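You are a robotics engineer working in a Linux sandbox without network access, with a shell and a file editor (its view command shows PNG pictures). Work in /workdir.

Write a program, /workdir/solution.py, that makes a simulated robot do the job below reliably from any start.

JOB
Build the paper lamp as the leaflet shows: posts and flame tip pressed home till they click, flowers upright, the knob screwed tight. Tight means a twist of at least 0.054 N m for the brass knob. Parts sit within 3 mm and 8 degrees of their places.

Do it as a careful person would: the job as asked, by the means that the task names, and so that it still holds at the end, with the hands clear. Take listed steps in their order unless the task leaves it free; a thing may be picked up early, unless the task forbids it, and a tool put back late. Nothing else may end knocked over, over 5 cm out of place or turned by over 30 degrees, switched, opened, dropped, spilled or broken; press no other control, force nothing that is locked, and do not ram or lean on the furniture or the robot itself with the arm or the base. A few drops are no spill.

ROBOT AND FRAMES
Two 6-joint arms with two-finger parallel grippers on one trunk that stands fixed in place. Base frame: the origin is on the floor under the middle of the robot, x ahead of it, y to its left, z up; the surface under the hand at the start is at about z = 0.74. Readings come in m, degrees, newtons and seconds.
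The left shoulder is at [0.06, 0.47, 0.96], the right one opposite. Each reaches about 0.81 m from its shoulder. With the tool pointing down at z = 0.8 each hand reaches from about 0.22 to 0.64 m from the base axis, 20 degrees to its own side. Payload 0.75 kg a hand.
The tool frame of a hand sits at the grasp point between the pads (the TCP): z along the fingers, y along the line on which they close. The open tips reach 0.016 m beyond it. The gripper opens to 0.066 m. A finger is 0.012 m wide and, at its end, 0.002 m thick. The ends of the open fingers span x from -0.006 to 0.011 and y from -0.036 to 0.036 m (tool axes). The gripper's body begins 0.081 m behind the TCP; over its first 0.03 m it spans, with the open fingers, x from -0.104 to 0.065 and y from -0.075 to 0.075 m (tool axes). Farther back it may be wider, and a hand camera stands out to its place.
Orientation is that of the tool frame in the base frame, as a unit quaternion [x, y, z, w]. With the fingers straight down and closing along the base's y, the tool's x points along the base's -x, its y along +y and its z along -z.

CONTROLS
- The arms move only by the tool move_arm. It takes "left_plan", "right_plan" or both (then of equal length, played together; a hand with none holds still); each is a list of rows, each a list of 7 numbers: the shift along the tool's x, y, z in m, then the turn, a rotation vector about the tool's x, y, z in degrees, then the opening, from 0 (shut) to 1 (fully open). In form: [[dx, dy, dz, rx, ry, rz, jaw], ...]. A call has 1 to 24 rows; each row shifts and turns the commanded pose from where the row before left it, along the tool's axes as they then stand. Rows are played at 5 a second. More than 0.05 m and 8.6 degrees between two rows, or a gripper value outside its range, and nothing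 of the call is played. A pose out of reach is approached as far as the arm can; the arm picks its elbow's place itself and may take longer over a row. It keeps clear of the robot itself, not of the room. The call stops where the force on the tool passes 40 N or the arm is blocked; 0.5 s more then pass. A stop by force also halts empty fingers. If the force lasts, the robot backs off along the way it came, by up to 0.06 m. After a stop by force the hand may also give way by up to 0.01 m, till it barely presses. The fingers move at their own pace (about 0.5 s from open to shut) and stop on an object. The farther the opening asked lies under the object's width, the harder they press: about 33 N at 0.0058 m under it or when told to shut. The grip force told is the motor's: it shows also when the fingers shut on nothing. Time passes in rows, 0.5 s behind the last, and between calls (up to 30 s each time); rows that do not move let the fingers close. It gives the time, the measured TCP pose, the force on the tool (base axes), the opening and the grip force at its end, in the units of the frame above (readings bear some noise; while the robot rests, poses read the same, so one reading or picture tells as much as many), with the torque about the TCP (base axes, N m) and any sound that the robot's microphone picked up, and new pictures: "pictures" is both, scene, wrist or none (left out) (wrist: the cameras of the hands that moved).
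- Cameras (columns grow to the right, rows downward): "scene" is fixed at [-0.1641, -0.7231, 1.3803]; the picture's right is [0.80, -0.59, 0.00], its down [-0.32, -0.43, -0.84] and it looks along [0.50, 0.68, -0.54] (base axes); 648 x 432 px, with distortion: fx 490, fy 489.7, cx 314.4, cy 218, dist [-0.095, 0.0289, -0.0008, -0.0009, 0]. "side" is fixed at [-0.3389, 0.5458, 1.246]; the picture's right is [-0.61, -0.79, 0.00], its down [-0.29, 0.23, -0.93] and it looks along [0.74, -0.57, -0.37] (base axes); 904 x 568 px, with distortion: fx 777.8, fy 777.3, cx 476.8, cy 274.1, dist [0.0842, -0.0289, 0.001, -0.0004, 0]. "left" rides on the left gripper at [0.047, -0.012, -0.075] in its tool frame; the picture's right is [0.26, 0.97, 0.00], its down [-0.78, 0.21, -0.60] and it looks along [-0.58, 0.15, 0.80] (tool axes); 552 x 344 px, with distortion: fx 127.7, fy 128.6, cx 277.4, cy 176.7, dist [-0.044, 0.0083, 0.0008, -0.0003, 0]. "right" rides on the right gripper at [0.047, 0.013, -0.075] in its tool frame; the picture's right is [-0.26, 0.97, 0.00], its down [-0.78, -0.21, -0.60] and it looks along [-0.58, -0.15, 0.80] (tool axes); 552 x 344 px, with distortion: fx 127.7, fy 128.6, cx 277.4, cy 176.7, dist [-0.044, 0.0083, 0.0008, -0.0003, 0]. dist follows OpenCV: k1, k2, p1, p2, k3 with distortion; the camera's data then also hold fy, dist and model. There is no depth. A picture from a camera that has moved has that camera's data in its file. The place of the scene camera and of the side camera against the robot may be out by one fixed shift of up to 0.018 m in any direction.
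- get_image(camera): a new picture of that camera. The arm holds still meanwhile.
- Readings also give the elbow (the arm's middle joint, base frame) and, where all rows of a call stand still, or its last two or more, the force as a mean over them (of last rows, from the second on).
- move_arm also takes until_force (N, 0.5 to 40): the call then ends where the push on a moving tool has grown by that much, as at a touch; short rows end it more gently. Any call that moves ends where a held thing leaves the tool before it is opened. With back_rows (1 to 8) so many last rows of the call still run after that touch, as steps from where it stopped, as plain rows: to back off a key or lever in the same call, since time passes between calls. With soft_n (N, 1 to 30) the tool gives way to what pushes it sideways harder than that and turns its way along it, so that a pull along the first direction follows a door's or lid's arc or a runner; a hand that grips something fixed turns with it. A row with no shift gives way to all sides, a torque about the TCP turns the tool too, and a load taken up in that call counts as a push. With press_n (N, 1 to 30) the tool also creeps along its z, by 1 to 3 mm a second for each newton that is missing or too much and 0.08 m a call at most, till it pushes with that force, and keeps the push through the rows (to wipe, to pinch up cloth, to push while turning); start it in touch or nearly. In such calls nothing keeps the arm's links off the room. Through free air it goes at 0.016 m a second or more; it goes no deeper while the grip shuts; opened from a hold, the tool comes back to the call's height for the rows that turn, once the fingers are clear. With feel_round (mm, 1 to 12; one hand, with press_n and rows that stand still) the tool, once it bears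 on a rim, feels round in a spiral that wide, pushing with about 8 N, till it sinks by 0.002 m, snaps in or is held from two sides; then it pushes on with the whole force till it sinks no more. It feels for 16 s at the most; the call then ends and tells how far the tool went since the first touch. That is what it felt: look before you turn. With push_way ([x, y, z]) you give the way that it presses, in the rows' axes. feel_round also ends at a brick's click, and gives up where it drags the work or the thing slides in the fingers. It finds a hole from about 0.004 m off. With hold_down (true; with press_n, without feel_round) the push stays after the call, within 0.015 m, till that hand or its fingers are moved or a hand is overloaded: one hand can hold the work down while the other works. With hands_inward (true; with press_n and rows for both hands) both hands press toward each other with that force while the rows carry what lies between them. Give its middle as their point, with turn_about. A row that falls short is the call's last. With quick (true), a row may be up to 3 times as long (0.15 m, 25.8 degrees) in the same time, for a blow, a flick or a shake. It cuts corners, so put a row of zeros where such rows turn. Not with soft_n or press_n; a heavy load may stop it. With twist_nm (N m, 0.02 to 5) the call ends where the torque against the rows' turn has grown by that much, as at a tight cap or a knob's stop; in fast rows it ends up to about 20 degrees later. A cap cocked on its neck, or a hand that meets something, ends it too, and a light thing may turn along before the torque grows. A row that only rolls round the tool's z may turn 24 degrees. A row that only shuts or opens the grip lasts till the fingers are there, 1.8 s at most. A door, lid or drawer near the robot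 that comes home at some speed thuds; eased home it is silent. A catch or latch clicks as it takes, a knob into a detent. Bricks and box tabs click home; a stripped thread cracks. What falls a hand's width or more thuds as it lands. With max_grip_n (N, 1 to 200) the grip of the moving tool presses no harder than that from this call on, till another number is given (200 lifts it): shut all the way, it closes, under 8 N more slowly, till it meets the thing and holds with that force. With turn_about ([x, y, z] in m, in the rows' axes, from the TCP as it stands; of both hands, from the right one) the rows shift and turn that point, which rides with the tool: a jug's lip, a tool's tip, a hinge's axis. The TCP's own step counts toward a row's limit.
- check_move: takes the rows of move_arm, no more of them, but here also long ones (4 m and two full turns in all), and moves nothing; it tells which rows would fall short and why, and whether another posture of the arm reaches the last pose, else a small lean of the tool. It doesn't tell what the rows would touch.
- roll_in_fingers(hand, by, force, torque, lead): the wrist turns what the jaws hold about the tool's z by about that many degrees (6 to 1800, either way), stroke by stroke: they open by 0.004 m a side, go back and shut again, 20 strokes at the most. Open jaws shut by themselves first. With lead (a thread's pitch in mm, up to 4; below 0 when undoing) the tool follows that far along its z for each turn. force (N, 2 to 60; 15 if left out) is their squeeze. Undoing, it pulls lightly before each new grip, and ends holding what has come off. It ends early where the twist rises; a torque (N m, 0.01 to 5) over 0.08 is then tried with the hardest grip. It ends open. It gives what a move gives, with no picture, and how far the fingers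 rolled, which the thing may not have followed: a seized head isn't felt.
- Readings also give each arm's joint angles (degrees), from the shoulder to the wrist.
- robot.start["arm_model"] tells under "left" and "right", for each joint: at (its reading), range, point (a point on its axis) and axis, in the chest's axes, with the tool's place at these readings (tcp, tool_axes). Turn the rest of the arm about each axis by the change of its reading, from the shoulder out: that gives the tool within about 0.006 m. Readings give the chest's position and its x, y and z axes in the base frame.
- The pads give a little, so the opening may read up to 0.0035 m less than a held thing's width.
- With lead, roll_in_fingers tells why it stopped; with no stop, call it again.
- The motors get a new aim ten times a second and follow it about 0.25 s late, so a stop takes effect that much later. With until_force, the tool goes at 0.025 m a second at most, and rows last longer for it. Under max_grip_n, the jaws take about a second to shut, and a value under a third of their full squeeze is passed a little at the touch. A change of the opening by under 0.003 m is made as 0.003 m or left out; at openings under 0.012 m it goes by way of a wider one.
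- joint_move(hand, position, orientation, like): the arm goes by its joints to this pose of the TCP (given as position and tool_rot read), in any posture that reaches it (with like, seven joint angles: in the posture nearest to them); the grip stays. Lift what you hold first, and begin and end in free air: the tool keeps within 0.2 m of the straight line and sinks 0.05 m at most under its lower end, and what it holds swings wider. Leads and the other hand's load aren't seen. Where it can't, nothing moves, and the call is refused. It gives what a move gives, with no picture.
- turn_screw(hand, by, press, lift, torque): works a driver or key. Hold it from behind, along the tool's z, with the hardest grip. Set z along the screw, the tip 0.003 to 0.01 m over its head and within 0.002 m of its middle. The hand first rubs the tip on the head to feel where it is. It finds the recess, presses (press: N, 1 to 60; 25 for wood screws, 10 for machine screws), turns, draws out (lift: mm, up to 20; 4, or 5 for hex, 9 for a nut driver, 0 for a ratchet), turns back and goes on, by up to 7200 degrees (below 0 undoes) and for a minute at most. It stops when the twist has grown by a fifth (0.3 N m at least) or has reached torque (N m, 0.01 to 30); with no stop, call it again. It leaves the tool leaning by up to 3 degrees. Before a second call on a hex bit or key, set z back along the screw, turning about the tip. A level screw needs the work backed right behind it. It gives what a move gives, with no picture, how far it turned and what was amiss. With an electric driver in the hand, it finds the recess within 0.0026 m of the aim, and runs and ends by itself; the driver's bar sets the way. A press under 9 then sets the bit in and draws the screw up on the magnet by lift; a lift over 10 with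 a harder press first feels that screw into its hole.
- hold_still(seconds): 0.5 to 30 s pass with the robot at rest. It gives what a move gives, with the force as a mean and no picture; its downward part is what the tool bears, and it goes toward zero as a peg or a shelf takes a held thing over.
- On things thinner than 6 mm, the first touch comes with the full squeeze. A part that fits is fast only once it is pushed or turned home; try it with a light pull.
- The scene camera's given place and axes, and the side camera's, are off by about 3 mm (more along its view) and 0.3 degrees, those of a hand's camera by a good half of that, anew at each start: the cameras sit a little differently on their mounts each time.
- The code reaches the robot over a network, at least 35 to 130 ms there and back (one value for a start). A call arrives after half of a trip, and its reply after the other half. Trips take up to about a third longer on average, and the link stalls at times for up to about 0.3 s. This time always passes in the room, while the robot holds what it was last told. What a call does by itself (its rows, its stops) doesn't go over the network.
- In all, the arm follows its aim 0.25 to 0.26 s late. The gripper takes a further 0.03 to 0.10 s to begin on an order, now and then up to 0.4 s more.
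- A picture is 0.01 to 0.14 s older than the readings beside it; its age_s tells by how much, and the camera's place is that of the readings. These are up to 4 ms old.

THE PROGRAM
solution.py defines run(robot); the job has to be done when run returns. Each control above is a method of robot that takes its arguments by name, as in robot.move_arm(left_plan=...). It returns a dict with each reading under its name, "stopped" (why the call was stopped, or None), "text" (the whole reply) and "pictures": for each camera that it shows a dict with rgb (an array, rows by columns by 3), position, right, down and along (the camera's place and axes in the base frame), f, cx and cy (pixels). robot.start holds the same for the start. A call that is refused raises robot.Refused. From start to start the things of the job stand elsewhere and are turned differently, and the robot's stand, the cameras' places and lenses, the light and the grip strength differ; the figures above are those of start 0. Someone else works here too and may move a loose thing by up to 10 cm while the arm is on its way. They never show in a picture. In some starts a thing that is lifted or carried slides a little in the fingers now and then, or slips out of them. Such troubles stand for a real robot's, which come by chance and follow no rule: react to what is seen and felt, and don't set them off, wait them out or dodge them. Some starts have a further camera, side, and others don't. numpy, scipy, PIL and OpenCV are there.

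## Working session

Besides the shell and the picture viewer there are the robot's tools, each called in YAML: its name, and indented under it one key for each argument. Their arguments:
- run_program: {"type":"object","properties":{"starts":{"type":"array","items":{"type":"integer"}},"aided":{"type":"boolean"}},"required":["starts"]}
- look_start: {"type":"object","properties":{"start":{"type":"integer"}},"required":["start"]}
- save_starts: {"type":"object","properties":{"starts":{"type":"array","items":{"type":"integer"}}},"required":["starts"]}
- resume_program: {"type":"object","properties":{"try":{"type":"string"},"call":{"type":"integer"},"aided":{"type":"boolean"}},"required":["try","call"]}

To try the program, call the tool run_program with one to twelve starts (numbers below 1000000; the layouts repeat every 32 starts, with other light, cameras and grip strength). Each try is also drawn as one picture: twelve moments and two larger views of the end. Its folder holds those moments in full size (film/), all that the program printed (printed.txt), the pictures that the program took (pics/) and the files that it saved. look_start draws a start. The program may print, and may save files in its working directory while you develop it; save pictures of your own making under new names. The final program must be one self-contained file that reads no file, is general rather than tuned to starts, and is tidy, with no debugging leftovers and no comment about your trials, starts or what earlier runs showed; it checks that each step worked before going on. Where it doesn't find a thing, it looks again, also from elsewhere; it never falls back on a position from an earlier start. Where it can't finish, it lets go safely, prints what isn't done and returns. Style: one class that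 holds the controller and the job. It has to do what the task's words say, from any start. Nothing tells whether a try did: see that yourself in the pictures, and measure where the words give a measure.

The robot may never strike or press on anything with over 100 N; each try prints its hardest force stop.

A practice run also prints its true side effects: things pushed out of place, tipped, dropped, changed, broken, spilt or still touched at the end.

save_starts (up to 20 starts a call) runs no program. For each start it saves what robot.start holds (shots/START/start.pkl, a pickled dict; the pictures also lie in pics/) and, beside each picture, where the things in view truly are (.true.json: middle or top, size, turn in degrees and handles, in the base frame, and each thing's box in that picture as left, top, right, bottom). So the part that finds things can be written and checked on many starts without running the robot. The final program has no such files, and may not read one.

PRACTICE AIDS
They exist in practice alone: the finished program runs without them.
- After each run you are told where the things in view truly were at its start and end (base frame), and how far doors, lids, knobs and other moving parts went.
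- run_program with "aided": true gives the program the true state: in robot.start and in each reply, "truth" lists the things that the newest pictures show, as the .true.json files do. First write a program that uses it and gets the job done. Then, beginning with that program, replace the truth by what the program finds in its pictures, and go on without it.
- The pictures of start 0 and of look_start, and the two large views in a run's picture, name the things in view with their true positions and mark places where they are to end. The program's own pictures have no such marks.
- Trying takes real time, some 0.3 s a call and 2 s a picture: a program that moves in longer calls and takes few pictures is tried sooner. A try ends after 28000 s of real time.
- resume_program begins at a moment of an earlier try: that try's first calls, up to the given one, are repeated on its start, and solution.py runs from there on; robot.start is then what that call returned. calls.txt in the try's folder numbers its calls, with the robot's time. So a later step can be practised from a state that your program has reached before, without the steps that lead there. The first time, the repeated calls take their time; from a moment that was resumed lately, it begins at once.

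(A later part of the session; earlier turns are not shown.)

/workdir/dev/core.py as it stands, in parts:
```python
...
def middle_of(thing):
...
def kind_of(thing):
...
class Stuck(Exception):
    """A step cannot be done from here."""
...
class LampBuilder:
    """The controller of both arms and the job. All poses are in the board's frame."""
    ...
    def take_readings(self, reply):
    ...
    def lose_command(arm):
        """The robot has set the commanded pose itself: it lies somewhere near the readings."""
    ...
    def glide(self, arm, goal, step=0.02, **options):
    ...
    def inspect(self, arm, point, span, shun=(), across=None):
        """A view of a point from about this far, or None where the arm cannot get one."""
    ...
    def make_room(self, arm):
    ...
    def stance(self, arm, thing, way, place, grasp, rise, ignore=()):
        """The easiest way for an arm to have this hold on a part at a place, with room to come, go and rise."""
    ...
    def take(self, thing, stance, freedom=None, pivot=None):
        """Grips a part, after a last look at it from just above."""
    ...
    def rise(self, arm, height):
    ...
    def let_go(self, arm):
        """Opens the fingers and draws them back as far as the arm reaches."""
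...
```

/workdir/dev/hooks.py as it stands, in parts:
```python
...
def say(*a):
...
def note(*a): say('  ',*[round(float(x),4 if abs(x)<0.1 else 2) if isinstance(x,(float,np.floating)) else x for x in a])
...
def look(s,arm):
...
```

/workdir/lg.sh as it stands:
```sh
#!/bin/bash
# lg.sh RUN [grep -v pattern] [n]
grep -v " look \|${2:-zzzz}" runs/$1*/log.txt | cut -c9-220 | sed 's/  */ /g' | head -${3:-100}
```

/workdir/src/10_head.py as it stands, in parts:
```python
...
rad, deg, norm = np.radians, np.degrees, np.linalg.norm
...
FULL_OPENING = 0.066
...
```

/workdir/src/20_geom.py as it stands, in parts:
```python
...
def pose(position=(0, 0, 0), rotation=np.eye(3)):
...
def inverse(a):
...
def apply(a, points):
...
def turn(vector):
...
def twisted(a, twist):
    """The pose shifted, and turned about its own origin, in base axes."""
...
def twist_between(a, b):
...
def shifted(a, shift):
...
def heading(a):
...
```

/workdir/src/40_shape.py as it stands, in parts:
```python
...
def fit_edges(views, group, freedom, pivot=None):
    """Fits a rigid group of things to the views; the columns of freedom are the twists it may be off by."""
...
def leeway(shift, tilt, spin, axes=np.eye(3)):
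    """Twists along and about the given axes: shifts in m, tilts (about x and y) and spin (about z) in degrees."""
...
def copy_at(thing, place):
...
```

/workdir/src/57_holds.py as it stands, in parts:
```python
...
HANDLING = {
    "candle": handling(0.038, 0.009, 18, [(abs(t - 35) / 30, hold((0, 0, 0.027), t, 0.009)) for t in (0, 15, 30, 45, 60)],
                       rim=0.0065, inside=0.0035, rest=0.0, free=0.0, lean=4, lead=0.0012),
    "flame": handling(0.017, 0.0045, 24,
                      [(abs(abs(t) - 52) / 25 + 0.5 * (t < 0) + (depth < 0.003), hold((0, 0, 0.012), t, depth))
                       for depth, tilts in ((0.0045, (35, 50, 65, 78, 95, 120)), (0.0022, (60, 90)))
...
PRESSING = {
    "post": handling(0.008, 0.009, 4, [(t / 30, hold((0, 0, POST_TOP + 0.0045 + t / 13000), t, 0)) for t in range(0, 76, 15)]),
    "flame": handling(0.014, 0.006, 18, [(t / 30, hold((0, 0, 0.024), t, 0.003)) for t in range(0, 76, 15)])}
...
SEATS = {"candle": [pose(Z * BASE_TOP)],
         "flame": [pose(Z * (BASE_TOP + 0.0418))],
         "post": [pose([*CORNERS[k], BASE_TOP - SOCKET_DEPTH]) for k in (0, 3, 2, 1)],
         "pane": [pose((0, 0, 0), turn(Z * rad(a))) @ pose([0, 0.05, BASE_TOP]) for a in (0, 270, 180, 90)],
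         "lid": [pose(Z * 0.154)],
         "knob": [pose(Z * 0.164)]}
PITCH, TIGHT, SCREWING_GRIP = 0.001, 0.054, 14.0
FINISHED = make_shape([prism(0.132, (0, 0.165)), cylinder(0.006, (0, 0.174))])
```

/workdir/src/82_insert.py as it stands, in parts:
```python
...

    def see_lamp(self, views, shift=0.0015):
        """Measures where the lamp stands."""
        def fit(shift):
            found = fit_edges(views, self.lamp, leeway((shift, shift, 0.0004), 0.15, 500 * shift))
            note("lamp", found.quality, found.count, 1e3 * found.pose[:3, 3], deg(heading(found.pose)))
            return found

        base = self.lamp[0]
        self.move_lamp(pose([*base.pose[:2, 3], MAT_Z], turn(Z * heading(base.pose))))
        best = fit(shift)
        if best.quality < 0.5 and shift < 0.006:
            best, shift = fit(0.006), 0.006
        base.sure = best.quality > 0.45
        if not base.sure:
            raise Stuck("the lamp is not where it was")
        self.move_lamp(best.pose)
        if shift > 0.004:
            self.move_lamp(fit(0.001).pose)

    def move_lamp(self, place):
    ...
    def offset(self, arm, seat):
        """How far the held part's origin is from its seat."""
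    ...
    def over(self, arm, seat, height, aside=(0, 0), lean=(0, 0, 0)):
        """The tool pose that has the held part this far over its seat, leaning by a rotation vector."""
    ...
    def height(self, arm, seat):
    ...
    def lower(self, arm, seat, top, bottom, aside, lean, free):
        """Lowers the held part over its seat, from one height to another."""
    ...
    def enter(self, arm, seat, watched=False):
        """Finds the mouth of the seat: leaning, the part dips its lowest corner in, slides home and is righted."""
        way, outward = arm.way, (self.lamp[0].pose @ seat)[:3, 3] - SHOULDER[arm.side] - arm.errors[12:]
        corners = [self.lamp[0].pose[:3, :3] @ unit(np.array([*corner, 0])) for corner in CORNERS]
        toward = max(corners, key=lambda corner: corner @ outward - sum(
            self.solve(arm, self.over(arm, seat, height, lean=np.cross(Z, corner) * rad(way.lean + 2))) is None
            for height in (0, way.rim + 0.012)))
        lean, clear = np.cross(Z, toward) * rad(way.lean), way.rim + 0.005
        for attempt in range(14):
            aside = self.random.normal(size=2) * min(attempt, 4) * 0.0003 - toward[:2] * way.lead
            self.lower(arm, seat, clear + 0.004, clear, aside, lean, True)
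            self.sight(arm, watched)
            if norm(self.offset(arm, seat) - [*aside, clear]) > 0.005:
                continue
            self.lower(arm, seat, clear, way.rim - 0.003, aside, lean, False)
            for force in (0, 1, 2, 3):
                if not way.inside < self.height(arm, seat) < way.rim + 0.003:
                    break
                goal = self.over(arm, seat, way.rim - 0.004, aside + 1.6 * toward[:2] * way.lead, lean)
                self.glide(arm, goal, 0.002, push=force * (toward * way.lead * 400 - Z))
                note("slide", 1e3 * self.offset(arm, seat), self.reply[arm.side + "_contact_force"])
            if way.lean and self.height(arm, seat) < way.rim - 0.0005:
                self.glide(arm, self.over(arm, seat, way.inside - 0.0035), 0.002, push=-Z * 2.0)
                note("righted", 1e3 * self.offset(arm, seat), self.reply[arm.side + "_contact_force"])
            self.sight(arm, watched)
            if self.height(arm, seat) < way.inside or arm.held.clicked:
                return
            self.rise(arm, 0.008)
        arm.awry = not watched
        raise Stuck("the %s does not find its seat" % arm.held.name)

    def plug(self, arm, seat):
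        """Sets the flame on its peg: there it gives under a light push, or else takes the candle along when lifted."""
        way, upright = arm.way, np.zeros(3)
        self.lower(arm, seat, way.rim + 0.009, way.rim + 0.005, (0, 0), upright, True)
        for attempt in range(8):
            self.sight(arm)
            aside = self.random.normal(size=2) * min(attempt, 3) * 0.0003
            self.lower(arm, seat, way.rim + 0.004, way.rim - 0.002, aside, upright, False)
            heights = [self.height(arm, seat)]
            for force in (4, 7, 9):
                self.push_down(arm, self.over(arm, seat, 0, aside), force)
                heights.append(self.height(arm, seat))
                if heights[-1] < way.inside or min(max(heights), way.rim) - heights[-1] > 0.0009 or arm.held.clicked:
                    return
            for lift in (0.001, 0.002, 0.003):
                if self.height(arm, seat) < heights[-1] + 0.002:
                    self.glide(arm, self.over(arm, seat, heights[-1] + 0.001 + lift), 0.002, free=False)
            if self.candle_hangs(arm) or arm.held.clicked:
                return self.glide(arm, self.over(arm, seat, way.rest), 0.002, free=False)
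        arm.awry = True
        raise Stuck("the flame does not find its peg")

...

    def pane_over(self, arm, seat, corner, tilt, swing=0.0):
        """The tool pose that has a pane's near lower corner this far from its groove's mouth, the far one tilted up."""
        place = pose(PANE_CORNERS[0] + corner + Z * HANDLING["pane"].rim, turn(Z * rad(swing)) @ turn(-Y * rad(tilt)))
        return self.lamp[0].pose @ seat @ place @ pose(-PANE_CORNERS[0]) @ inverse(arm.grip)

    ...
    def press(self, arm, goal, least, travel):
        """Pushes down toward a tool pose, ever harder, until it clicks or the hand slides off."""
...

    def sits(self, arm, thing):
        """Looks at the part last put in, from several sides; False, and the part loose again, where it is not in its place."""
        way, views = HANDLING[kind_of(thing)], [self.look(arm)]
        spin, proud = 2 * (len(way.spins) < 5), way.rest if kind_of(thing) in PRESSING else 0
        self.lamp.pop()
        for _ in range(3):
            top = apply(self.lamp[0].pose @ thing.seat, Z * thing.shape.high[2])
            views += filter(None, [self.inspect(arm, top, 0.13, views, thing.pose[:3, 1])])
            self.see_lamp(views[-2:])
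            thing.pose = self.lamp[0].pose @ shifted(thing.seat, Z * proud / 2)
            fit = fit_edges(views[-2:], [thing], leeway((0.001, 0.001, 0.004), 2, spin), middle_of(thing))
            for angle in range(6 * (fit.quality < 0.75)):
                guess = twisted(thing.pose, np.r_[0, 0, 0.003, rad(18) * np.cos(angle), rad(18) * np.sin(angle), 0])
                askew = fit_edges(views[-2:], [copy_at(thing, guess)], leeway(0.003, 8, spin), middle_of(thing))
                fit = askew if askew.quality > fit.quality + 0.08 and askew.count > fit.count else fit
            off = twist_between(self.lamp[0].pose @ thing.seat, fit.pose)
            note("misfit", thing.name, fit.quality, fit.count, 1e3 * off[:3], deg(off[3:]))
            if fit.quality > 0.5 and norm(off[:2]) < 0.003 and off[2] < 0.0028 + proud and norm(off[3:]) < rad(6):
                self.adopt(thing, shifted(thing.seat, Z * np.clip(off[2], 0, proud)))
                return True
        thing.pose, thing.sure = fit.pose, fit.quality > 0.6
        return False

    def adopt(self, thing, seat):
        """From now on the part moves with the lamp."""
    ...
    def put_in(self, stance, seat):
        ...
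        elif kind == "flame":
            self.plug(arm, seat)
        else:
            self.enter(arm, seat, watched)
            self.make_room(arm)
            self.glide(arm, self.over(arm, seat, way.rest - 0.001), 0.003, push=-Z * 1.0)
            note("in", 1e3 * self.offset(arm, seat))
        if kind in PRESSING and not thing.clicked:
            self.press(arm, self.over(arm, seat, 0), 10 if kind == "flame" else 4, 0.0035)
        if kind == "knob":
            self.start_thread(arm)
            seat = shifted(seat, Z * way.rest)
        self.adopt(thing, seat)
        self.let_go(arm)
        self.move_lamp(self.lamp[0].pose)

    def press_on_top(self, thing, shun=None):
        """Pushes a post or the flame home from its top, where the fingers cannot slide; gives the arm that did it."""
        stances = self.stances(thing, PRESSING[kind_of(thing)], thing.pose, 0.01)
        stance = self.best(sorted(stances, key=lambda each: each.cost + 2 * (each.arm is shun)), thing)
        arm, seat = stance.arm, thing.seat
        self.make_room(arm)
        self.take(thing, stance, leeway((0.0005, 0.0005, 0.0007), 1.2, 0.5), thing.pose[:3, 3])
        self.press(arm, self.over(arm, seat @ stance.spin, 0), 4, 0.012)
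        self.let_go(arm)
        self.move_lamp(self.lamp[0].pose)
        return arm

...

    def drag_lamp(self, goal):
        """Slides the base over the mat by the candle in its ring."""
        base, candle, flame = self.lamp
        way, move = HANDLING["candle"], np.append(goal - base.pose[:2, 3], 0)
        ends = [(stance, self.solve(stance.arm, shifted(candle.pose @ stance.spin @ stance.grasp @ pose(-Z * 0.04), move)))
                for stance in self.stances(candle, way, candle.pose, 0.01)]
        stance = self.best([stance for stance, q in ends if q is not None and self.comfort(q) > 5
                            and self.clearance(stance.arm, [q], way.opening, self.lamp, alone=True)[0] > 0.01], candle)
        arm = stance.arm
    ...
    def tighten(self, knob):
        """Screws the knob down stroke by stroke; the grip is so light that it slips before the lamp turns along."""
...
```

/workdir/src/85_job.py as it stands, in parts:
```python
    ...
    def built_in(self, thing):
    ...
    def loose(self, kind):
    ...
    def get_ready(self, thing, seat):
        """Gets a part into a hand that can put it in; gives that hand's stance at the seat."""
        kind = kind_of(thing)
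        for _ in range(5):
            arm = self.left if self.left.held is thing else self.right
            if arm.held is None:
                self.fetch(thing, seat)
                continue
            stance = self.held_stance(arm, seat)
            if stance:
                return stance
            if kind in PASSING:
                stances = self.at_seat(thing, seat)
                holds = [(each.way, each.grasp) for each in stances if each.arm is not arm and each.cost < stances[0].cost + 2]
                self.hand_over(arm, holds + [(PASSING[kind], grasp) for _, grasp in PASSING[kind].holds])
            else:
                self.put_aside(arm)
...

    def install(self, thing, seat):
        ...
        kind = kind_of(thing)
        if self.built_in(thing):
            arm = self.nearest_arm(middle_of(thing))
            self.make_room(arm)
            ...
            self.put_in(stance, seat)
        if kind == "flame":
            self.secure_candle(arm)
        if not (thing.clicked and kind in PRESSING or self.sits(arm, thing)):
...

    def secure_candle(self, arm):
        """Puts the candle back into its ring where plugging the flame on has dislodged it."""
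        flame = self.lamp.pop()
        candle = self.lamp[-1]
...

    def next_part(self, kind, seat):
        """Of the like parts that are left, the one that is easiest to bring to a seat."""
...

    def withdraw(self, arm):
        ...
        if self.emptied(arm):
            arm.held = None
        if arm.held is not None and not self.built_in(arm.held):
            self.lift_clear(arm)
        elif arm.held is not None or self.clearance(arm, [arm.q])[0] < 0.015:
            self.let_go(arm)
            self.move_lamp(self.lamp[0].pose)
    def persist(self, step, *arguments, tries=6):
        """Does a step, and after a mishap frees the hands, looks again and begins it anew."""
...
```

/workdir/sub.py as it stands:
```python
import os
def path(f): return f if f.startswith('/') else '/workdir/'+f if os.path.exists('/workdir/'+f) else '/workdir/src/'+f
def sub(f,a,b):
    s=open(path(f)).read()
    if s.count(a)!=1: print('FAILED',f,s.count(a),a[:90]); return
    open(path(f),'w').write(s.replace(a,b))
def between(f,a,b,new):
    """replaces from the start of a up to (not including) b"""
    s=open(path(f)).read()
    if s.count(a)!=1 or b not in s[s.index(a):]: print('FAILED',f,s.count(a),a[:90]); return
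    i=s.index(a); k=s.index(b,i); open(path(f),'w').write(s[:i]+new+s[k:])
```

```bash
cd /workdir && cat dev/part.py dev/hang.py; sed -n 96,108p runs/039_start44/calls.txt; sed -n 120,295p src/60_arm.py; for r in runs/03[489]_*; do awk '/SAVED 02/{f=1} /SAVED 03/{f=0} f' $r/log.txt | grep "press [123][0-9]" | sed 's/.*press \([0-9]*\) \[\([^]]*\)\].*/\1 \2/' | awk '{printf "%s:%.1f ", $1, sqrt($2*$2+$3*$3)} END{printf "| "}'; done
```

```text
RESUME='034_start36/state_02.pkl'; STOP=2
@guarded
def run(j):
    try:
        steps=[(k,s) for k,ss in SEATS.items() for s in ss]
        for n in range(len(j.lamp)-1,STOP):
            k,s=steps[n]
            if n==2: j.persist(j.prepare_site)
            j.persist(j.install,j.next_part(k,s),s); checkpoint(j,k)
        say('ALL DONE')
    except Stuck as e: say('GAVE UP',e,traceback.format_exc()[-600:]); print('GAVE UP',e)
RESUME='034_start36/state_02.pkl'; STOP=2
_plug=LampBuilder.plug; ONCE=[1]
def plug(s,arm,seat):
    _plug(s,arm,seat); h=s.height(arm,seat); say('engaged',h, s.candle_hangs(arm))
    for aside in ((-0.003,0.002),)*(ONCE.pop() if ONCE else 0):
        s.glide(arm,s.over(arm,seat,s.height(arm,seat)+0.011),0.002,free=False)
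        s.glide(arm,s.over(arm,seat,s.height(arm,seat),aside),0.002,free=False)
        say('lifted',s.candle_hangs(arm)); s.glide(arm,s.over(arm,seat,arm.way.rest,aside),0.002,free=False)
LampBuilder.plug=plug
@guarded
def run(j):
    try:
        steps=[(k,s) for k,ss in SEATS.items() for s in ss]
        for n in range(len(j.lamp)-1,STOP):
            k,s=steps[n]
            if n==2: j.persist(j.prepare_site)
            j.persist(j.install,j.next_part(k,s),s); checkpoint(j,k)
        say('ALL DONE')
    except Stuck as e: say('GAVE UP',e,traceback.format_exc()[-600:]); print('GAVE UP',e)
96 126.4 s move_arm
97 127.2 s move_arm
98 128.0 s move_arm
99 128.8 s move_arm
100 129.8 s move_arm
101 130.5 s move_arm
102 131.4 s move_arm
103 133.0 s move_arm
104 133.1 s get_image
105 133.2 s check_move
106 135.8 s move_arm
107 135.8 s get_image
108 136.1 s get_image
        middle, half = dead_band(arm.side, arm.q)
        miss = arm.q + middle + way * moved * half - arm.aim
        slope = np.linalg.pinv(jacobian(arm.side, arm.q, SHOULDER[arm.side]))
        at_tool = np.linalg.pinv(jacobian(arm.side, arm.q))
        noise = at_tool @ MODEL_SCATTER @ at_tool.T + np.diag(np.where(moved, rad(0.06), 3 * half) ** 2)
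        arm.doubt = arm.doubt + np.diag([3e-8] * 3 + [1e-7] * 3)
        if miss @ np.linalg.solve(slope @ arm.doubt @ slope.T + noise, miss) > 40:
            arm.doubt = arm.doubt + np.diag([4e-6] * 3 + [2e-5] * 3)
        gain = arm.doubt @ slope.T @ np.linalg.inv(slope @ arm.doubt @ slope.T + noise)
        arm.aim, arm.doubt = arm.aim + slope @ gain @ miss, arm.doubt - gain @ slope @ arm.doubt

    def send(self, arm, aims, opening=None, **options):
        """Plays commanded joint angles, at least a row for each."""
        arm.jaw = arm.jaw if opening is None else float(np.clip(opening / FULL_OPENING, 0, 1))
        rows, last, path = [], chain(arm.side, arm.aim)[0], []
        for begin, end in zip([arm.aim, *aims], aims):
            rates = np.array([jacobian(arm.side, q) @ (end - begin) for q in np.linspace(begin, end, 4)])
            count = int(max(norm(rates[:, :3], axis=1).max() / 0.044, deg(norm(rates[:, 3:], axis=1).max()) / 7.6)) + 1
            for q in np.linspace(begin, end, count + 1)[1:]:
                here = chain(arm.side, q)[0]
                step, last = twist_between(np.eye(4), inverse(last) @ here), here
                rows.append([*map(float, step[:3]), *map(float, deg(step[3:])), arm.jaw])
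                path.append(q)
        for first in range(0, len(rows), 24):
            plan = {arm.side + "_plan": rows[first:first + 24]}
            if len(rows) > 5 and "fall short" in self.robot.check_move(**plan)["text"]:
                raise Unreachable("the %s arm would fall short" % arm.side)
            self.take_readings(self.robot.move_arm(**plan, **options))
            arm.aim = path[first:first + 24][-1]
            if self.reply["stopped"] or "out of reach" in self.reply["text"]:
                self.lose_command(arm)
                raise Stuck("the %s arm stopped: %s" % (arm.side, self.reply["stopped"] or "out of reach"))
            if self.emptied(arm):
                raise Stuck("the %s has slipped out of the fingers" % arm.held.name)

    @staticmethod
    def emptied(arm):
        return arm.held is not None and arm.width < 0.4 * arm.gauge

    def follow(self, arm, path, opening=None, push=None, free=True, **options):
        """Moves through joint readings, leading each joint by its friction; push adds a force (N) at the TCP."""
        aims, last, way, travel = [], arm.q, np.zeros(6), np.zeros(6)
        for q in path:
            moving = np.abs(q - last) > rad(0.05)
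            travel = np.where(moving, np.where(np.sign(q - last) == way, travel, 0) + np.abs(q - last), travel)
            way, last = np.where(moving, np.sign(q - last), way), np.where(moving, q, last)
            middle, half = dead_band(arm.side, q)
            aims.append(q + middle + way * half)
            if push is not None:
                torque = jacobian(arm.side, q)[:3].T @ push
                aims[-1] += torque / STIFFNESS + (way == 0) * np.clip(torque / STIFFNESS, -half, half)
        self.send(arm, aims, opening, **options)
        if free and push is None:
            self.track_command(arm, way, travel > rad(0.3))

    def creep(self, arm, tools, free=True):
        """Follows near tool poses closely: each joint first backs up, so that its friction lies on a known side."""
        path = self.through(arm, tools)
        way, (middle, half) = np.where(path[-1] < path[0], -1, 1), dead_band(arm.side, path[0])
        self.send(arm, [path[0] + middle - way * (half + rad(0.25))] * 3 + [q + middle + way * half for q in path])
        if free:
            self.track_command(arm, way, np.full(6, True))

    def through(self, arm, tools):
        path = [self.solve(arm, tool) for tool in tools]
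        if any(q is None for q in path):
            raise Stuck("a pose is out of reach")
        return path

    def easy_path(self, arm, tools):
        """Joint readings for all of these tool poses, or None where one is at the end of the arm's reach."""
        path = []
        for tool in tools:
            path.append(self.solve(arm, tool))
            if path[-1] is None or self.comfort(path[-1]) < 2:
                return None
        return path

    def line(self, arm, goal, step=0.02):
        """Joint readings along the straight line to a tool pose."""
        start = self.tool(arm)
        twist = twist_between(start, goal)
        count = int(max(norm(twist[:3]), norm(twist[3:]) * 0.2) / step) + 1
        return self.through(arm, [twisted(start, twist * k / count) for k in range(1, count + 1)])

    def glide(self, arm, goal, step=0.02, **options):
        self.follow(arm, self.line(arm, goal, step), **options)

    def settle(self, arm, goal, tolerance=0.001, tries=4, point=(0, 0, 0)):
        """Moves until the readings put a point of the tool frame within the tolerance of its goal."""
        for _ in range(tries):
            if norm(apply(self.tool(arm), point) - apply(goal, point)) < tolerance:
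                return
            self.glide(arm, goal)

    def set_opening(self, arm, opening, **options):
        self.send(arm, [arm.aim], opening, **options)

    # Keeping clear of things.

    def spheres(self, arm, q, opening, loaded=True):
        tool, origins = self.tool(arm, q), chain(arm.side, q + arm.errors[:6])[2] + arm.errors[12:]
        local = hand_spheres(round(opening, 3))
        if loaded and arm.held is not None:
            points = arm.held.shape.skin
            local = np.vstack([local, np.c_[apply(arm.grip, points), np.zeros(len(points))]])
        forearm = np.c_[np.linspace(origins[2], origins[3], 7), np.full(7, 0.04)]
        return np.vstack([np.c_[apply(tool, local[:, :3]), local[:, 3]], forearm])

    def clearance(self, arm, path, opening=None, ignore=(), alone=False, beside=None):
        """For each joint reading of a path, the gap between the arm with its load and all else (the other arm: beside)."""
        opening = max(arm.width, arm.jaw * FULL_OPENING) if opening is None else opening
        loaded = not any(arm.held is skipped for skipped in ignore)
        balls = np.array([self.spheres(arm, q, opening, loaded) for q in path])
        own = balls[..., :3] - arm.errors[12:]
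        upper = np.array([chain(arm.side, q)[2][2] for q in path])[:, None] - SHOULDER[arm.side]
        along = np.clip(((own - SHOULDER[arm.side]) * upper).sum(-1) / UPPER_ARM ** 2, 0, 1)
        gaps = norm(own - SHOULDER[arm.side] - along[..., None] * upper, axis=-1) - 0.06
        gaps[:, -7:] = 1
        gaps = np.minimum.reduce([gaps, distance(ROOM, balls[..., :3]), distance(TRUNK, own),
                                  distance(PEDESTAL, own - SHOULDER[arm.side])])
        for thing in (self.board, *self.things):
            if thing.pose is not None and not any(thing is skipped for skipped in (arm.held, *ignore)):
                gaps = np.minimum(gaps, distance(thing.shape, apply(inverse(thing.pose), balls[..., :3])))
        if not alone:
            other = self.other(arm)
            theirs = self.spheres(other, other.q if beside is None else beside, other.width)
            apart = cdist(balls[..., :3].reshape(-1, 3), theirs[:, :3]) - theirs[:, 3]
            gaps = np.minimum(gaps, apart.min(1).reshape(gaps.shape))
        return (gaps - balls[..., 3]).min(1)

    @staticmethod
    def comfort(q):
        """How far, in degrees, a posture is from a straight elbow, a straight wrist and the joints' ends."""
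        return deg(min(q[2] - rad(25), q[4] - rad(12), rad(158) - q[2], *(JOINT_HIGH - q), *(q - JOINT_LOW)[[0, 1, 3, 5]]))

    def travel(self, arm, goal, margin=0.02):
        """Goes to joint readings by the shortest found way that keeps clear of things."""
        ends = np.array([self.tool(arm, q)[:3, 3] for q in (arm.q, goal)])
        end_gaps = self.clearance(arm, [arm.q, goal])

        def passable(begin, end):
            path = np.linspace(begin, end, int(np.abs(end - begin) @ [0.6, 0.6, 0.5, 0.2, 0.25, 0.15] / 0.025) + 2)
            away = cdist([self.tool(arm, q)[:3, 3] for q in path], ends)
            need = np.minimum(margin, (np.minimum(0.7 * end_gaps, end_gaps - 0.002) + 0.15 * away).min(1))
            return all((self.clearance(arm, path[k::3]) > need[k::3]).all() for k in range(min(3, len(path))))

        def routes():
            """Ways through postures that are tried out from both ends, mostly backward and upward."""
            if passable(arm.q, goal):
                yield [arm.q, goal]
            trees = [[[arm.q]], [[goal]]]
            for attempt in range(400):
                mine, theirs = trees[attempt % 2], trees[1 - attempt % 2]
                route = mine[self.random.integers(len(mine)) if self.random.random() < attempt / 60 else 0]
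                back, up = self.random.uniform(0.2, 1, 2) * [0.06, 0.15] * min(1.3, 0.4 + attempt / 15)
                via = self.solve(arm, shifted(self.tool(arm, route[-1]) @ pose(-Z * back), Z * up))
                if via is None or self.comfort(via) < 3 or (attempt > 10 and self.random.random() < 0.5):
                    via = route[-1] + (theirs[0][0] - route[-1]) * self.random.uniform(0, attempt / 400, 6)
                    via += self.random.normal(size=6) * min(attempt, 40) * 0.005 - np.array([0, 3, 1.5, 0, 0, 0]) * up
                if self.comfort(via) > 3 and passable(route[-1], via):
                    mine.append([*route, via])
                    for rest in sorted(theirs, key=lambda each: norm(each[-1] - via))[:3]:
                        if passable(via, rest[-1]):
                            yield (mine[-1] + rest[::-1])[::1 - 2 * (attempt % 2)]

        for stops in itertools.islice(routes(), 12):
            ease = goal + (stops[-2] - goal) * min(0.5, rad(2) / max(np.abs(stops[-2] - goal).max(), 1e-9))
            with contextlib.suppress(Unreachable):
                return self.follow(arm, [*stops[1:-1], ease, goal])
        raise Stuck("there is no free way for the %s arm" % arm.side)

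    def park(self, arm):
        q = joints_for(arm.side, tool_pose([0.24, -0.42 * MIRROR[arm.side], 1.06]))
        if np.abs(q - arm.q).max() > rad(5):
            self.travel(arm, q)
| 10:0.1 13:0.4 | | 10:0.9 13:0.8 16:1.0 19:0.6 | 10:0.6 13:0.6 16:2.7 19:1.2 22:1.0 | 10:0.9 13:1.0 16:0.8 19:1.3 22:3.0 | 10:1.2 13:0.9 | | 10:0.3 13:0.6 | 10:0.7 13:1.3 16:1.1 | 10:1.0 13:0.7 16:0.7 | 10:0.4 13:0.3 16:0.1 19:0.7 | 10:0.8 13:0.7 16:0.9 19:1.5 22:2.0 | 10:1.0 13:0.9 | 10:0.1 13:0.1 | 10:0.7 13:2.0 16:1.7 | 10:0.6 13:2.1 16:1.5 | 10:0.6 13:0.6 16:0.9 19:0.7 | 10:0.9 | 10:0.9 13:3.3 16:4.4 10:2.0 13:2.9 16:3.7 10:1.4 13:0.9 | 10:0.4 13:0.9 16:0.3 | 
```

```bash
cd /workdir && cp -r src old/src_ctx10 && grep -n "def heading" -A4 src/20_geom.py && cat > /tmp/p.py <<'EOF'
from sub import sub,between
sub('82_insert.py', '''        lean, clear = np.cross(Z, toward) * rad(way.lean), way.rim + 0.005
''', '''        lean, clear, misses = np.cross(Z, toward) * rad(way.lean), way.rim + 0.005, []
''')
sub('82_insert.py', '''            if self.height(arm, seat) < way.inside or arm.held.clicked:
                return
            self.rise(arm, 0.008)
''', '''            error = np.clip(np.median(misses) - way.rim, 0, 0.002) if misses else 0.0
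            misses.append(self.height(arm, seat))
            if misses[-1] - error < way.inside or arm.held.clicked or self.caught(arm, seat):
                return
            self.rise(arm, misses[-1] + 0.008 - self.height(arm, seat))
''')
between('82_insert.py', '''            for lift in (0.001, 0.002, 0.003):''', '''    def pane_over(''', '''            if self.caught(arm, seat):
                return
        arm.awry = True
        raise Stuck("the flame does not find its peg")

    def caught(self, arm, seat):
        """Lifts the flame or the knob a little; True, and it is let down again, where the part under it comes along."""
        lift, start, under = TRIAL_LIFT.get(kind_of(arm.held)), self.height(arm, seat), self.lamp[-1]
        if lift is None or norm(self.offset(arm, seat)) > arm.way.rim + 0.005:
            return False
        for extra in (0, 0.001, 0.002):
            if self.height(arm, seat) < start + lift:
                self.glide(arm, self.over(arm, seat, start + lift + extra), 0.002, free=False)
        view = self.look(arm)
        fits = [fit_edges([view], [copy_at(under, shifted(under.pose, Z * height))], leeway((0.001, 0.001, 0.0015), 2, 0),
                          arm.held.pose[:3, 3]) for height in (0, 0.004, 0.008)]
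        note("hangs", 1e3 * self.height(arm, seat), *[(round(fit.quality, 2), round(float(1e3 * (fit.pose[2, 3] - under.pose[2, 3])), 1)) for fit in fits])
        risen = max(fits, key=lambda fit: fit.quality).pose[2, 3] - under.pose[2, 3]
        if risen < 0.001 + lift / 4 and not arm.held.clicked:
            return False
        self.glide(arm, self.over(arm, seat, arm.way.rest), 0.002, free=False)
        return True

''')
sub('57_holds.py', '''PITCH, TIGHT,''', '''TRIAL_LIFT = {"flame": 0.002, "knob": 0.004}  # less than takes the candle out of its ring, or the lid off its pegs
PITCH, TIGHT,''')
sub('82_insert.py', '''            if fit.quality > 0.5 and norm(off[:2]) < 0.003 and off[2] < 0.0028 + proud and norm(off[3:]) < rad(6):
                self.adopt(thing, shifted(thing.seat, Z * np.clip(off[2], 0, proud)))
                return True
''', '''            if fit.quality > 0.5 and norm(off[:2]) < 0.003 and off[2] < 0.0028 + proud:
                if kind_of(thing) == "flame" and norm(off[3:]) < rad(22):
                    self.adopt(thing, inverse(self.lamp[0].pose) @ fit.pose)
                    return True
                if norm(off[3:]) < rad(6):
                    self.adopt(thing, shifted(seat, Z * np.clip(off[2], 0, proud)))
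                    return True
''')
sub('82_insert.py', '''        way, views = HANDLING[kind_of(thing)], [self.look(arm)]
''', '''        way, views = HANDLING[kind_of(thing)], [self.look(arm)]
        seat = self.home(thing) if kind_of(thing) in PRESSING else thing.seat
''')
sub('82_insert.py', 'top = apply(self.lamp[0].pose @ thing.seat,', 'top = apply(self.lamp[0].pose @ seat,')
sub('82_insert.py', 'shifted(thing.seat, Z * proud / 2)', 'shifted(seat, Z * proud / 2)')
sub('82_insert.py', 'off = twist_between(self.lamp[0].pose @ thing.seat, fit.pose)', 'off = twist_between(self.lamp[0].pose @ seat, fit.pose)')
sub('82_insert.py', '''    def sits(self, arm, thing):''', '''    def home(self, thing):
        """The seat that a part is nearest to, turned about the upright as the part is."""
        place = inverse(self.lamp[0].pose) @ thing.pose
        seat = min(SEATS[kind_of(thing)], key=lambda each: norm(each[:3, 3] - place[:3, 3]))
        return pose(seat[:3, 3], turn(Z * heading(place)))

    def sits(self, arm, thing):''')
sub('82_insert.py', '''10 if kind == "flame" else 4, 0.0035)''', '''*((10, 0.0025) if kind == "flame" else (4, 0.0035)))''')
between('82_insert.py', '''        arm, seat = stance.arm, thing.seat
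''', '''    def drag_lamp(''', '''        arm, seat = stance.arm, self.home(thing)
        self.make_room(arm)
        self.take(thing, stance, leeway((0.0005, 0.0005, 0.0007), 1.2, 0.5), thing.pose[:3, 3])
        self.press(arm, self.over(arm, seat @ stance.spin, 0), 4, 0.012)
        thing.seat = seat
        self.let_go(arm)
        self.move_lamp(self.lamp[0].pose)
        return arm

    def press_home(self, thing):
        """Presses a part till it clicks, from either side; without a click it has to be seen to be home."""
        arm = None
        for _ in range(4):
            if not thing.clicked:
                arm = self.press_on_top(thing, arm)
                self.check_seat(arm, thing)
        if not thing.clicked and np.abs(twist_between(self.home(thing), thing.seat) * np.repeat([1, 0.02], 3)).max() > 0.001:
            raise Stuck("the %s does not click home" % thing.name)

''')
between('85_job.py', '''        if kind == "flame":
            self.secure_candle(arm)''', '''    def secure_candle(''', '''        self.check_seat(arm, thing)
        if kind_of(thing) in PRESSING:
            self.press_home(thing)
        if kind_of(thing) == "knob":
            self.tighten(thing)

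    def check_seat(self, arm, thing):
        if kind_of(thing) == "flame":
            self.secure_candle(arm)
        if not (thing.clicked and kind_of(thing) in PRESSING or self.sits(arm, thing)):
            raise Stuck("the %s does not sit in its place" % thing.name)

''')
sub('85_job.py', '''        kind = kind_of(thing)
        if self.built_in(thing):''', '''        if self.built_in(thing):''')
sub('85_job.py', '''            arm.held = None
        if arm.held is not None and not self.built_in(arm.held):
''', '''            arm.held = None
        if arm.held is not None and not self.built_in(arm.held) and self.caught(arm, self.home(arm.held)):
            self.adopt(arm.held, shifted(self.home(arm.held), Z * arm.way.rest))
        if arm.held is not None and not self.built_in(arm.held):
''')
EOF
PYTHONPATH=/workdir python3 /tmp/p.py && sed -n '/def home/,/def adopt/p' src/82_insert.py
```

```text
49:def heading(a):
50-    return np.arctan2(a[1, 0], a[0, 0])
51-
52-
53-def tool_pose(position, azimuth=0.0, tilt=0.0):
    def home(self, thing):
        """The seat that a part is nearest to, turned about the upright as the part is."""
        place = inverse(self.lamp[0].pose) @ thing.pose
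        seat = min(SEATS[kind_of(thing)], key=lambda each: norm(each[:3, 3] - place[:3, 3]))
        return pose(seat[:3, 3], turn(Z * heading(place)))

    def sits(self, arm, thing):
        """Looks at the part last put in, from several sides; False, and the part loose again, where it is not in its place."""
        way, views = HANDLING[kind_of(thing)], [self.look(arm)]
        seat = self.home(thing) if kind_of(thing) in PRESSING else thing.seat
        spin, proud = 2 * (len(way.spins) < 5), way.rest if kind_of(thing) in PRESSING else 0
        self.lamp.pop()
        for _ in range(3):
            top = apply(self.lamp[0].pose @ seat, Z * thing.shape.high[2])
            views += filter(None, [self.inspect(arm, top, 0.13, views, thing.pose[:3, 1])])
            self.see_lamp(views[-2:])
            thing.pose = self.lamp[0].pose @ shifted(seat, Z * proud / 2)
            fit = fit_edges(views[-2:], [thing], leeway((0.001, 0.001, 0.004), 2, spin), middle_of(thing))
            for angle in range(6 * (fit.quality < 0.75)):
                guess = twisted(thing.pose, np.r_[0, 0, 0.003, rad(18) * np.cos(angle), rad(18) * np.sin(angle), 0])
                askew = fit_edges(views[-2:], [copy_at(thing, guess)], leeway(0.003, 8, spin), middle_of(thing))
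                fit = askew if askew.quality > fit.quality + 0.08 and askew.count > fit.count else fit
            off = twist_between(self.lamp[0].pose @ seat, fit.pose)
            note("misfit", thing.name, fit.quality, fit.count, 1e3 * off[:3], deg(off[3:]))
            if fit.quality > 0.5 and norm(off[:2]) < 0.003 and off[2] < 0.0028 + proud:
                if kind_of(thing) == "flame" and norm(off[3:]) < rad(22):
                    self.adopt(thing, inverse(self.lamp[0].pose) @ fit.pose)
                    return True
                if norm(off[3:]) < rad(6):
                    self.adopt(thing, shifted(seat, Z * np.clip(off[2], 0, proud)))
                    return True
        thing.pose, thing.sure = fit.pose, fit.quality > 0.6
        return False

    def adopt(self, thing, seat):
```

```bash
cd /workdir && cat > /tmp/p.py <<'EOF'
from sub import sub,between
between('82_insert.py', '''    def sits(self, arm, thing):''', '''    def adopt(''', '''    def sits(self, arm, thing):
        """Looks at a built-in part from several sides; False, and the part loose again, where it is not in its place.

        A post or the flame may still stand proud, and the flame may lean on its peg: pressing mends that.
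        """
        kind, views = kind_of(thing), [self.look(arm)]
        seat, proud = (self.home(thing), HANDLING[kind].rest) if kind in PRESSING else (thing.seat, 0)
        spin, under = 2 * (len(HANDLING[kind].spins) < 5), [part is thing for part in self.lamp].index(True)
        for attempt in range(3):
            top = apply(self.lamp[0].pose @ seat, Z * thing.shape.high[2])
            views += filter(None, [self.inspect(arm, top, 0.13, views, thing.pose[:3, 1])])
            self.see_lamp(views[-2:], count=under)
            place = self.lamp[0].pose @ shifted(seat, Z * proud / 2)
            fit = fit_edges(views[-2:], [copy_at(thing, place)], leeway((0.001, 0.001, 0.004), 2, spin), middle_of(thing))
            for angle in range(6 * (fit.quality < 0.75)):
                guess = twisted(place, np.r_[0, 0, 0.003, rad(18) * np.cos(angle), rad(18) * np.sin(angle), 0])
                askew = fit_edges(views[-2:], [copy_at(thing, guess)], leeway(0.003, 8, spin), middle_of(thing))
                fit = askew if askew.quality > fit.quality + 0.08 and askew.count > fit.count else fit
            off = twist_between(self.lamp[0].pose @ seat, fit.pose)
            note("misfit", thing.name, fit.quality, fit.count, 1e3 * off[:3], deg(off[3:]))
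            lean = rad(22 if kind == "flame" and attempt else 6)
            if fit.quality > 0.5 and norm(off[:2]) < 0.003 and off[2] < 0.0028 + proud and norm(off[3:]) < lean:
                seen = inverse(self.lamp[0].pose) @ fit.pose
                thing.seat = seen if kind == "flame" else shifted(seat, Z * np.clip(off[2], 0, proud))
                self.move_lamp(self.lamp[0].pose)
                return True
        del self.lamp[under:]
        thing.pose, thing.sure = fit.pose, fit.quality > 0.6
        return False

''')
sub('82_insert.py', '''    def see_lamp(self, views, shift=0.0015):
        """Measures where the lamp stands."""''', '''    def see_lamp(self, views, shift=0.0015, count=None):
        """Measures where the lamp stands, by all of its parts or by so many of them."""''')
sub('82_insert.py', 'found = fit_edges(views, self.lamp, leeway((shift', 'found = fit_edges(views, self.lamp[:count], leeway((shift')
sub('82_insert.py', '''        if not thing.clicked and np.abs(twist_between(self.home(thing), thing.seat) * np.repeat([1, 0.02], 3)).max() > 0.001:
''', '''        off = twist_between(self.home(thing), thing.seat)
        if not thing.clicked and (off[2] > 0.0015 or norm(off[3:]) > rad(6)):
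''')
sub('82_insert.py', '''        self.take(thing, stance, leeway((0.0005, 0.0005, 0.0007), 1.2, 0.5), thing.pose[:3, 3])''',
'''        lean = 3 if kind_of(thing) == "flame" else 1.2
        self.take(thing, stance, leeway((0.0005, 0.0005, 0.0007), lean, 0.5), thing.pose[:3, 3])''')
between('85_job.py', '''        flame = self.lamp.pop()''', '''    def next_part(''', '''        _, candle, flame = self.lamp
        if not self.sits(arm, candle):
            flame.pose = None
            self.persist(self.install, candle, SEATS["candle"][0])
            self.adopt(flame, flame.seat)

''')
EOF
PYTHONPATH=/workdir python3 /tmp/p.py
cat > dev/cock.py <<'EOF'
RESUME='039_start44/state_02.pkl'
@guarded
def run(j):
    j.take_readings(j.robot.start)
    for a in j.arms: j.lose_command(a); a.jaw=a.width/FULL_OPENING
    fl=j.loose('flame')[0]; j.adopt(fl,SEATS['flame'][0]); j.left.way=HANDLING['flame']
    try:
        j.persist(j.install,fl,SEATS['flame'][0]); say('ALL DONE')
    except Stuck as e: say('GAVE UP',e,traceback.format_exc()[-600:]); print('GAVE UP',e)
EOF
python3 build.py cock
```

```text
(no output)
```

resume_program:
  try: "039_start44"
  call: 103

```text
start 44: the program ran to its end; ended at 168 s after 31 calls; force stops 0; side effects: none; picture: runs/040_start44/film.png
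truly, at the start (base frame, m): battery candle middle [0.351, 0.013, 0.77], turned 90.0 degrees; paper pane middle [0.535, 0.035, 0.815], turned 0.0 degrees; paper pane middle [0.535, 0.083, 0.815], turned 0.0 degrees; paper pane middle [0.535, 0.131, 0.815], turned 0.0 degrees; paper pane middle [0.535, 0.179, 0.815], turned 0.0 degrees; lattice lid middle [0.494, -0.534, 0.758], turned 132.0 degrees; flame tip middle [0.42, 0.168, 0.757], turned 61.0 degrees; grooved post middle [0.395, -0.289, 0.766], turned -148.0 degrees; grooved post middle [0.443, -0.289, 0.766], turned -148.0 degrees; grooved post middle [0.491, -0.289, 0.766], turned -148.0 degrees; grooved post middle [0.539, -0.289, 0.766], turned -148.0 degrees; brass knob middle [0.46, 0.22, 0.759], turned -131.0 degrees; lamp base middle [0.52, -0.1, 0.762], turned -90.0 degrees; grey craft board middle [0.485, -0.1, 0.758], turned -90.0 degrees; wind-up radio crank middle [0.542, 0.403, 0.839], turned to -0.0 degrees (shut 0.0, open 360.0); calculator clear button middle [0.641, 0.091, 0.756], slid to -0.0 (shut 0.0, open 0.002)
truly, at the end (base frame, m): battery candle middle [0.52, -0.101, 0.795], turned 28.0 degrees; paper pane middle [0.535, 0.035, 0.815], turned 0.0 degrees; paper pane middle [0.535, 0.083, 0.815], turned 0.0 degrees; paper pane middle [0.535, 0.131, 0.815], turned 0.0 degrees; paper pane middle [0.535, 0.179, 0.815], turned 0.0 degrees; lattice lid middle [0.494, -0.534, 0.758], turned 132.0 degrees; flame tip middle [0.519, -0.101, 0.83], turned 89.0 degrees; grooved post middle [0.395, -0.289, 0.766], turned -151.0 degrees; grooved post middle [0.443, -0.289, 0.766], turned -151.0 degrees; grooved post middle [0.491, -0.289, 0.766], turned -151.0 degrees; grooved post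 middle [0.539, -0.289, 0.766], turned -151.0 degrees; brass knob middle [0.46, 0.22, 0.759], turned -131.0 degrees; lamp base middle [0.52, -0.1, 0.762], turned -90.0 degrees; grey craft board middle [0.485, -0.1, 0.758], turned -90.0 degrees; calculator plus button middle [0.641, 0.01, 0.756], slid to -0.0 (shut 0.0, open 0.002); calculator equals button middle [0.641, 0.037, 0.756], slid to -0.0 (shut 0.0, open 0.002)
truly, parts that move: wind-up radio crank turns from 0 (shut) to 360 (open) degrees: -0 at the start, -0 to -0 on the way, -0 at the end; calculator clear button slides from 0 (shut) to 2 (open) mm: -0 at the start, -0 to -0 on the way, -0 at the end; calculator plus button slides from 0 (shut) to 2 (open) mm: -0 at the start, -0 to -0 on the way, -0 at the end; cash box right dial turns from 0 (shut) to 324 (open) degrees: 0 at the start, 0 to 0 on the way, 0 at the end; spares drawer slides from 0 (shut) to 95 (open) mm: 0 at the start, 0 to 0 on the way, 0 at the end; cash box left dial turns from 0 (shut) to 324 (open) degrees: 0 at the start, 0 to 0 on the way, 0 at the end; calculator equals button slides from 0 (shut) to 2 (open) mm: -0 at the start, -0 to -0 on the way, -0 at the end; wind-up radio mode switch slides from 0 (shut) to 16 (open) mm: 0 at the start, 0 to 0 on the way, 0 at the end
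```

```bash
cd /workdir && ./lg.sh 040 " lamp \|cells" 40
cat > dev/knobt.py <<'EOF'
RESUME='039_start38/state_12.pkl'
HANDLING['knob'].inside=0.004
LampBuilder.tighten=lambda s,k: None
@guarded
def run(j):
    try:
        j.persist(j.install,j.loose('knob')[0],SEATS['knob'][0]); say('ALL DONE')
    except Stuck as e: say('GAVE UP',e,traceback.format_exc()[-600:]); print('GAVE UP',e)
EOF
python3 build.py knobt
```

```text
#76] misfit candle 0.86 106 [-0.14 0.33 -0.17] [-0.06 -0.15 0.00]
#80] misfit flame 0.84 109 [ 0.26 -0.31 3.08] [-9.12 -8.27 -1.50]
#83] misfit flame 0.87 113 [ 0.57 1.17 2.96] [-7.61 -8.55 -1.66]
#87] take flame 0.63 40 [ 0.50 0.07 0.17]
#90] gripped 0.0135 33.5 [ 0.52 0.59 -0.12]
#91] press 4 [-0.70 -0.68 2.81] [14.6, 11.3, 0.7]
#92] press 7 [-0.00 0.03 2.28] [-7.8, -6.6, 10.5]
#93] !! move_arm None ['heard: snap']
#93] press 10 [-0.73 -0.74 0.70] [8.5, 6.4, 15.4]
#101] misfit candle 0.91 235 [-0.27 -1.04 0.00] [-0.84 -0.08 -0.00]
#101] ALL DONE
```

resume_program:
  try: "039_start38"
  call: 715

```text
start 38: the program ran to its end; ended at 960 s after 81 calls; force stops 0; side effects: none; picture: runs/041_start38/film.png
truly, at the start (base frame, m): battery candle middle [0.429, 0.036, 0.773], turned 14.0 degrees; paper pane middle [0.585, 0.035, 0.815], turned 0.0 degrees; paper pane middle [0.585, 0.083, 0.815], turned 0.0 degrees; paper pane middle [0.585, 0.131, 0.815], turned 0.0 degrees; paper pane middle [0.585, 0.179, 0.815], turned 0.0 degrees; lattice lid middle [0.563, -0.533, 0.758], turned -95.0 degrees; flame tip middle [0.51, 0.187, 0.757], turned 49.0 degrees; grooved post middle [0.445, -0.289, 0.766], turned -144.0 degrees; grooved post middle [0.493, -0.289, 0.766], turned -144.0 degrees; grooved post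 middle [0.541, -0.289, 0.766], turned -144.0 degrees; grooved post middle [0.589, -0.289, 0.766], turned -144.0 degrees; brass knob middle [0.433, 0.129, 0.759], turned -108.0 degrees; grey craft board middle [0.535, -0.1, 0.758], turned -90.0 degrees; lamp base middle [0.57, -0.1, 0.762], turned -90.0 degrees
truly, at the end (base frame, m): battery candle middle [0.485, -0.136, 0.795], turned -5.0 degrees; paper pane middle [0.481, -0.087, 0.835], turned -175.0 degrees; paper pane middle [0.535, -0.132, 0.835], turned -85.0 degrees; paper pane middle [0.49, -0.186, 0.835], turned -175.0 degrees; paper pane middle [0.436, -0.14, 0.835], turned -85.0 degrees; lattice lid middle [0.485, -0.136, 0.912], turned -175.0 degrees; flame tip middle [0.485, -0.136, 0.83], turned -122.0 degrees; grooved post middle [0.44, -0.19, 0.834], turned 97.0 degrees; grooved post middle [0.531, -0.082, 0.834], turned 8.0 degrees; grooved post middle [0.54, -0.181, 0.834], turned 97.0 degrees; grooved post middle [0.431, -0.091, 0.834], turned 7.0 degrees; brass knob middle [0.485, -0.136, 0.93], turned 174.0 degrees; lamp base middle [0.485, -0.136, 0.762], turned -85.0 degrees; grey craft board middle [0.535, -0.1, 0.758], turned -90.0 degrees; calculator plus button middle [0.691, 0.01, 0.756], slid to -0.0 (shut 0.0, open 0.002); right pencil drawer middle [0.592, -0.188, 0.652], slid to 0.0 (shut 0.0, open 0.3)
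truly, parts that move: right pencil drawer slides from 0 (shut) to 300 (open) mm: 0 at the start, 0 to 0 on the way, 0 at the end; spares drawer slides from 0 (shut) to 95 (open) mm: 0 at the start, 0 to 0 on the way, 0 at the end; top desk drawer slides from 0 (shut) to 364 (open) mm: 0 at the start, 0 to 0 on the way, 0 at the end; calculator plus button slides from 0 (shut) to 2 (open) mm: -0 at the start, -0 to -0 on the way, -0 at the end; calculator clear button slides from 0 (shut) to 2 (open) mm: -0 at the start, -0 to -0 on the way, -0 at the end; calculator zero button slides from 0 (shut) to 2 (open) mm: -0 at the start, -0 to -0 on the way, -0 at the end; calculator equals button slides from 0 (shut) to 2 (open) mm: -0 at the start, -0 to -0 on the way, -0 at the end; calculator minus button slides from 0 (shut) to 2 (open) mm: -0 at the start, -0 to -0 on the way, -0 at the end
```

```bash
cd /workdir && ./lg.sh 041 "cells\|lower\| grip " 80
```

```text
#715] route knob 1.85 right right 35.0 35.0
#721] take knob 0.87 108 [-0.14 -0.86 0.01]
#724] gripped 0.0261 32.9 [ 1.29 0.08 -0.50]
#729] lamp 0.82 877 [-87.40 -35.96 748.48] 3.83
#732] lamp 0.78 823 [-87.37 -35.66 748.30] 3.8
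#735] slide [ 1.54 0.37 11.50] [-1.9, -2.7, 9.0]
#736] slide [ 1.55 0.57 11.56] [-6.1, -4.0, 7.7]
#737] slide [ 1.57 0.53 11.45] [-4.0, -4.1, 8.4]
#738] slide [ 1.46 0.63 11.55] [2.2, 0.1, 12.5]
#739] lamp 0.75 744 [-87.23 -35.80 748.18] 3.82
#741] hangs 15.22 (0.8, 0.3) (0.8, 0.4) (0.8, 0.5)
#745] lamp 0.79 811 [-87.14 -35.74 748.11] 3.83
#748] slide [ 1.77 0.18 12.20] [-7.8, -5.4, 4.8]
#749] slide [ 1.96 0.30 12.10] [-0.4, -0.8, 10.6]
#750] slide [ 1.74 0.51 12.00] [-1.7, -2.1, 9.2]
#751] slide [ 1.73 0.65 12.03] [-4.4, -4.0, 11.6]
#752] lamp 0.8 759 [-86.98 -35.52 748.32] 3.89
#755] hangs 16.26 (0.85, 0.5) (0.85, 0.6) (0.84, 0.7)
#759] lamp 0.8 785 [-87.16 -35.61 748.36] 3.88
#762] slide [ 1.41 -0.46 11.87] [-0.5, -1.0, 8.0]
#763] slide [ 1.80 0.18 11.48] [0.2, -0.4, 10.3]
#764] slide [ 1.77 0.15 11.49] [-0.3, -0.2, 9.0]
#765] slide [ 1.61 0.20 11.59] [-4.5, -4.4, 9.1]
#766] lamp 0.81 780 [-86.91 -35.59 748.25] 3.93
#768] hangs 16.02 (0.85, 0.1) (0.84, 0.2) (0.83, 0.5)
#772] lamp 0.79 814 [-87.03 -35.63 748.25] 3.86
#775] slide [-0.65 -0.33 9.62] [-2.0, -0.6, 7.0]
#776] slide [-0.58 -0.42 9.01] [-3.0, -2.8, 6.5]
#777] slide [-0.84 -0.77 8.74] [3.0, 1.3, 9.6]
#778] slide [-0.43 -0.56 8.65] [1.5, 0.5, 12.1]
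#779] lamp 0.69 765 [-86.07 -34.35 748.36] 4.01
#783] hangs 12.19 (0.81, 3.8) (0.81, 3.8) (0.81, 3.9)
#785] in [ 0.16 -2.52 8.23]
#796] lamp 0.75 2038 [-84.65 -36.09 748.81] 5.22
#796] misfit knob 0.83 210 [-0.05 -0.36 -0.65] [-0.69 0.78 0.00]
#796] ALL DONE
```

```bash
cd /workdir && cat > /tmp/p.py <<'EOF'
from sub import sub,between
sub('82_insert.py', '''        lean, clear, misses = np.cross(Z, toward) * rad(way.lean), way.rim + 0.005, []
''', '''        lean, clear, misses, aim = np.cross(Z, toward) * rad(way.lean), way.rim + 0.005, [], np.zeros(2)
''')
sub('82_insert.py', '''            self.lower(arm, seat, clear, way.rim - 0.003, aside, lean, False)
''', '''            self.lower(arm, seat, clear, way.rim - 0.003, aside + aim, lean, False)
            aim = np.clip(aim - 0.4 * (self.offset(arm, seat)[:2] - aside), -0.0012, 0.0012)
''')
EOF
PYTHONPATH=/workdir python3 /tmp/p.py; python3 build.py full; df -h /workdir | tail -1
```

```text
/dev/vda        252G  2.8G   79G   4% /
```

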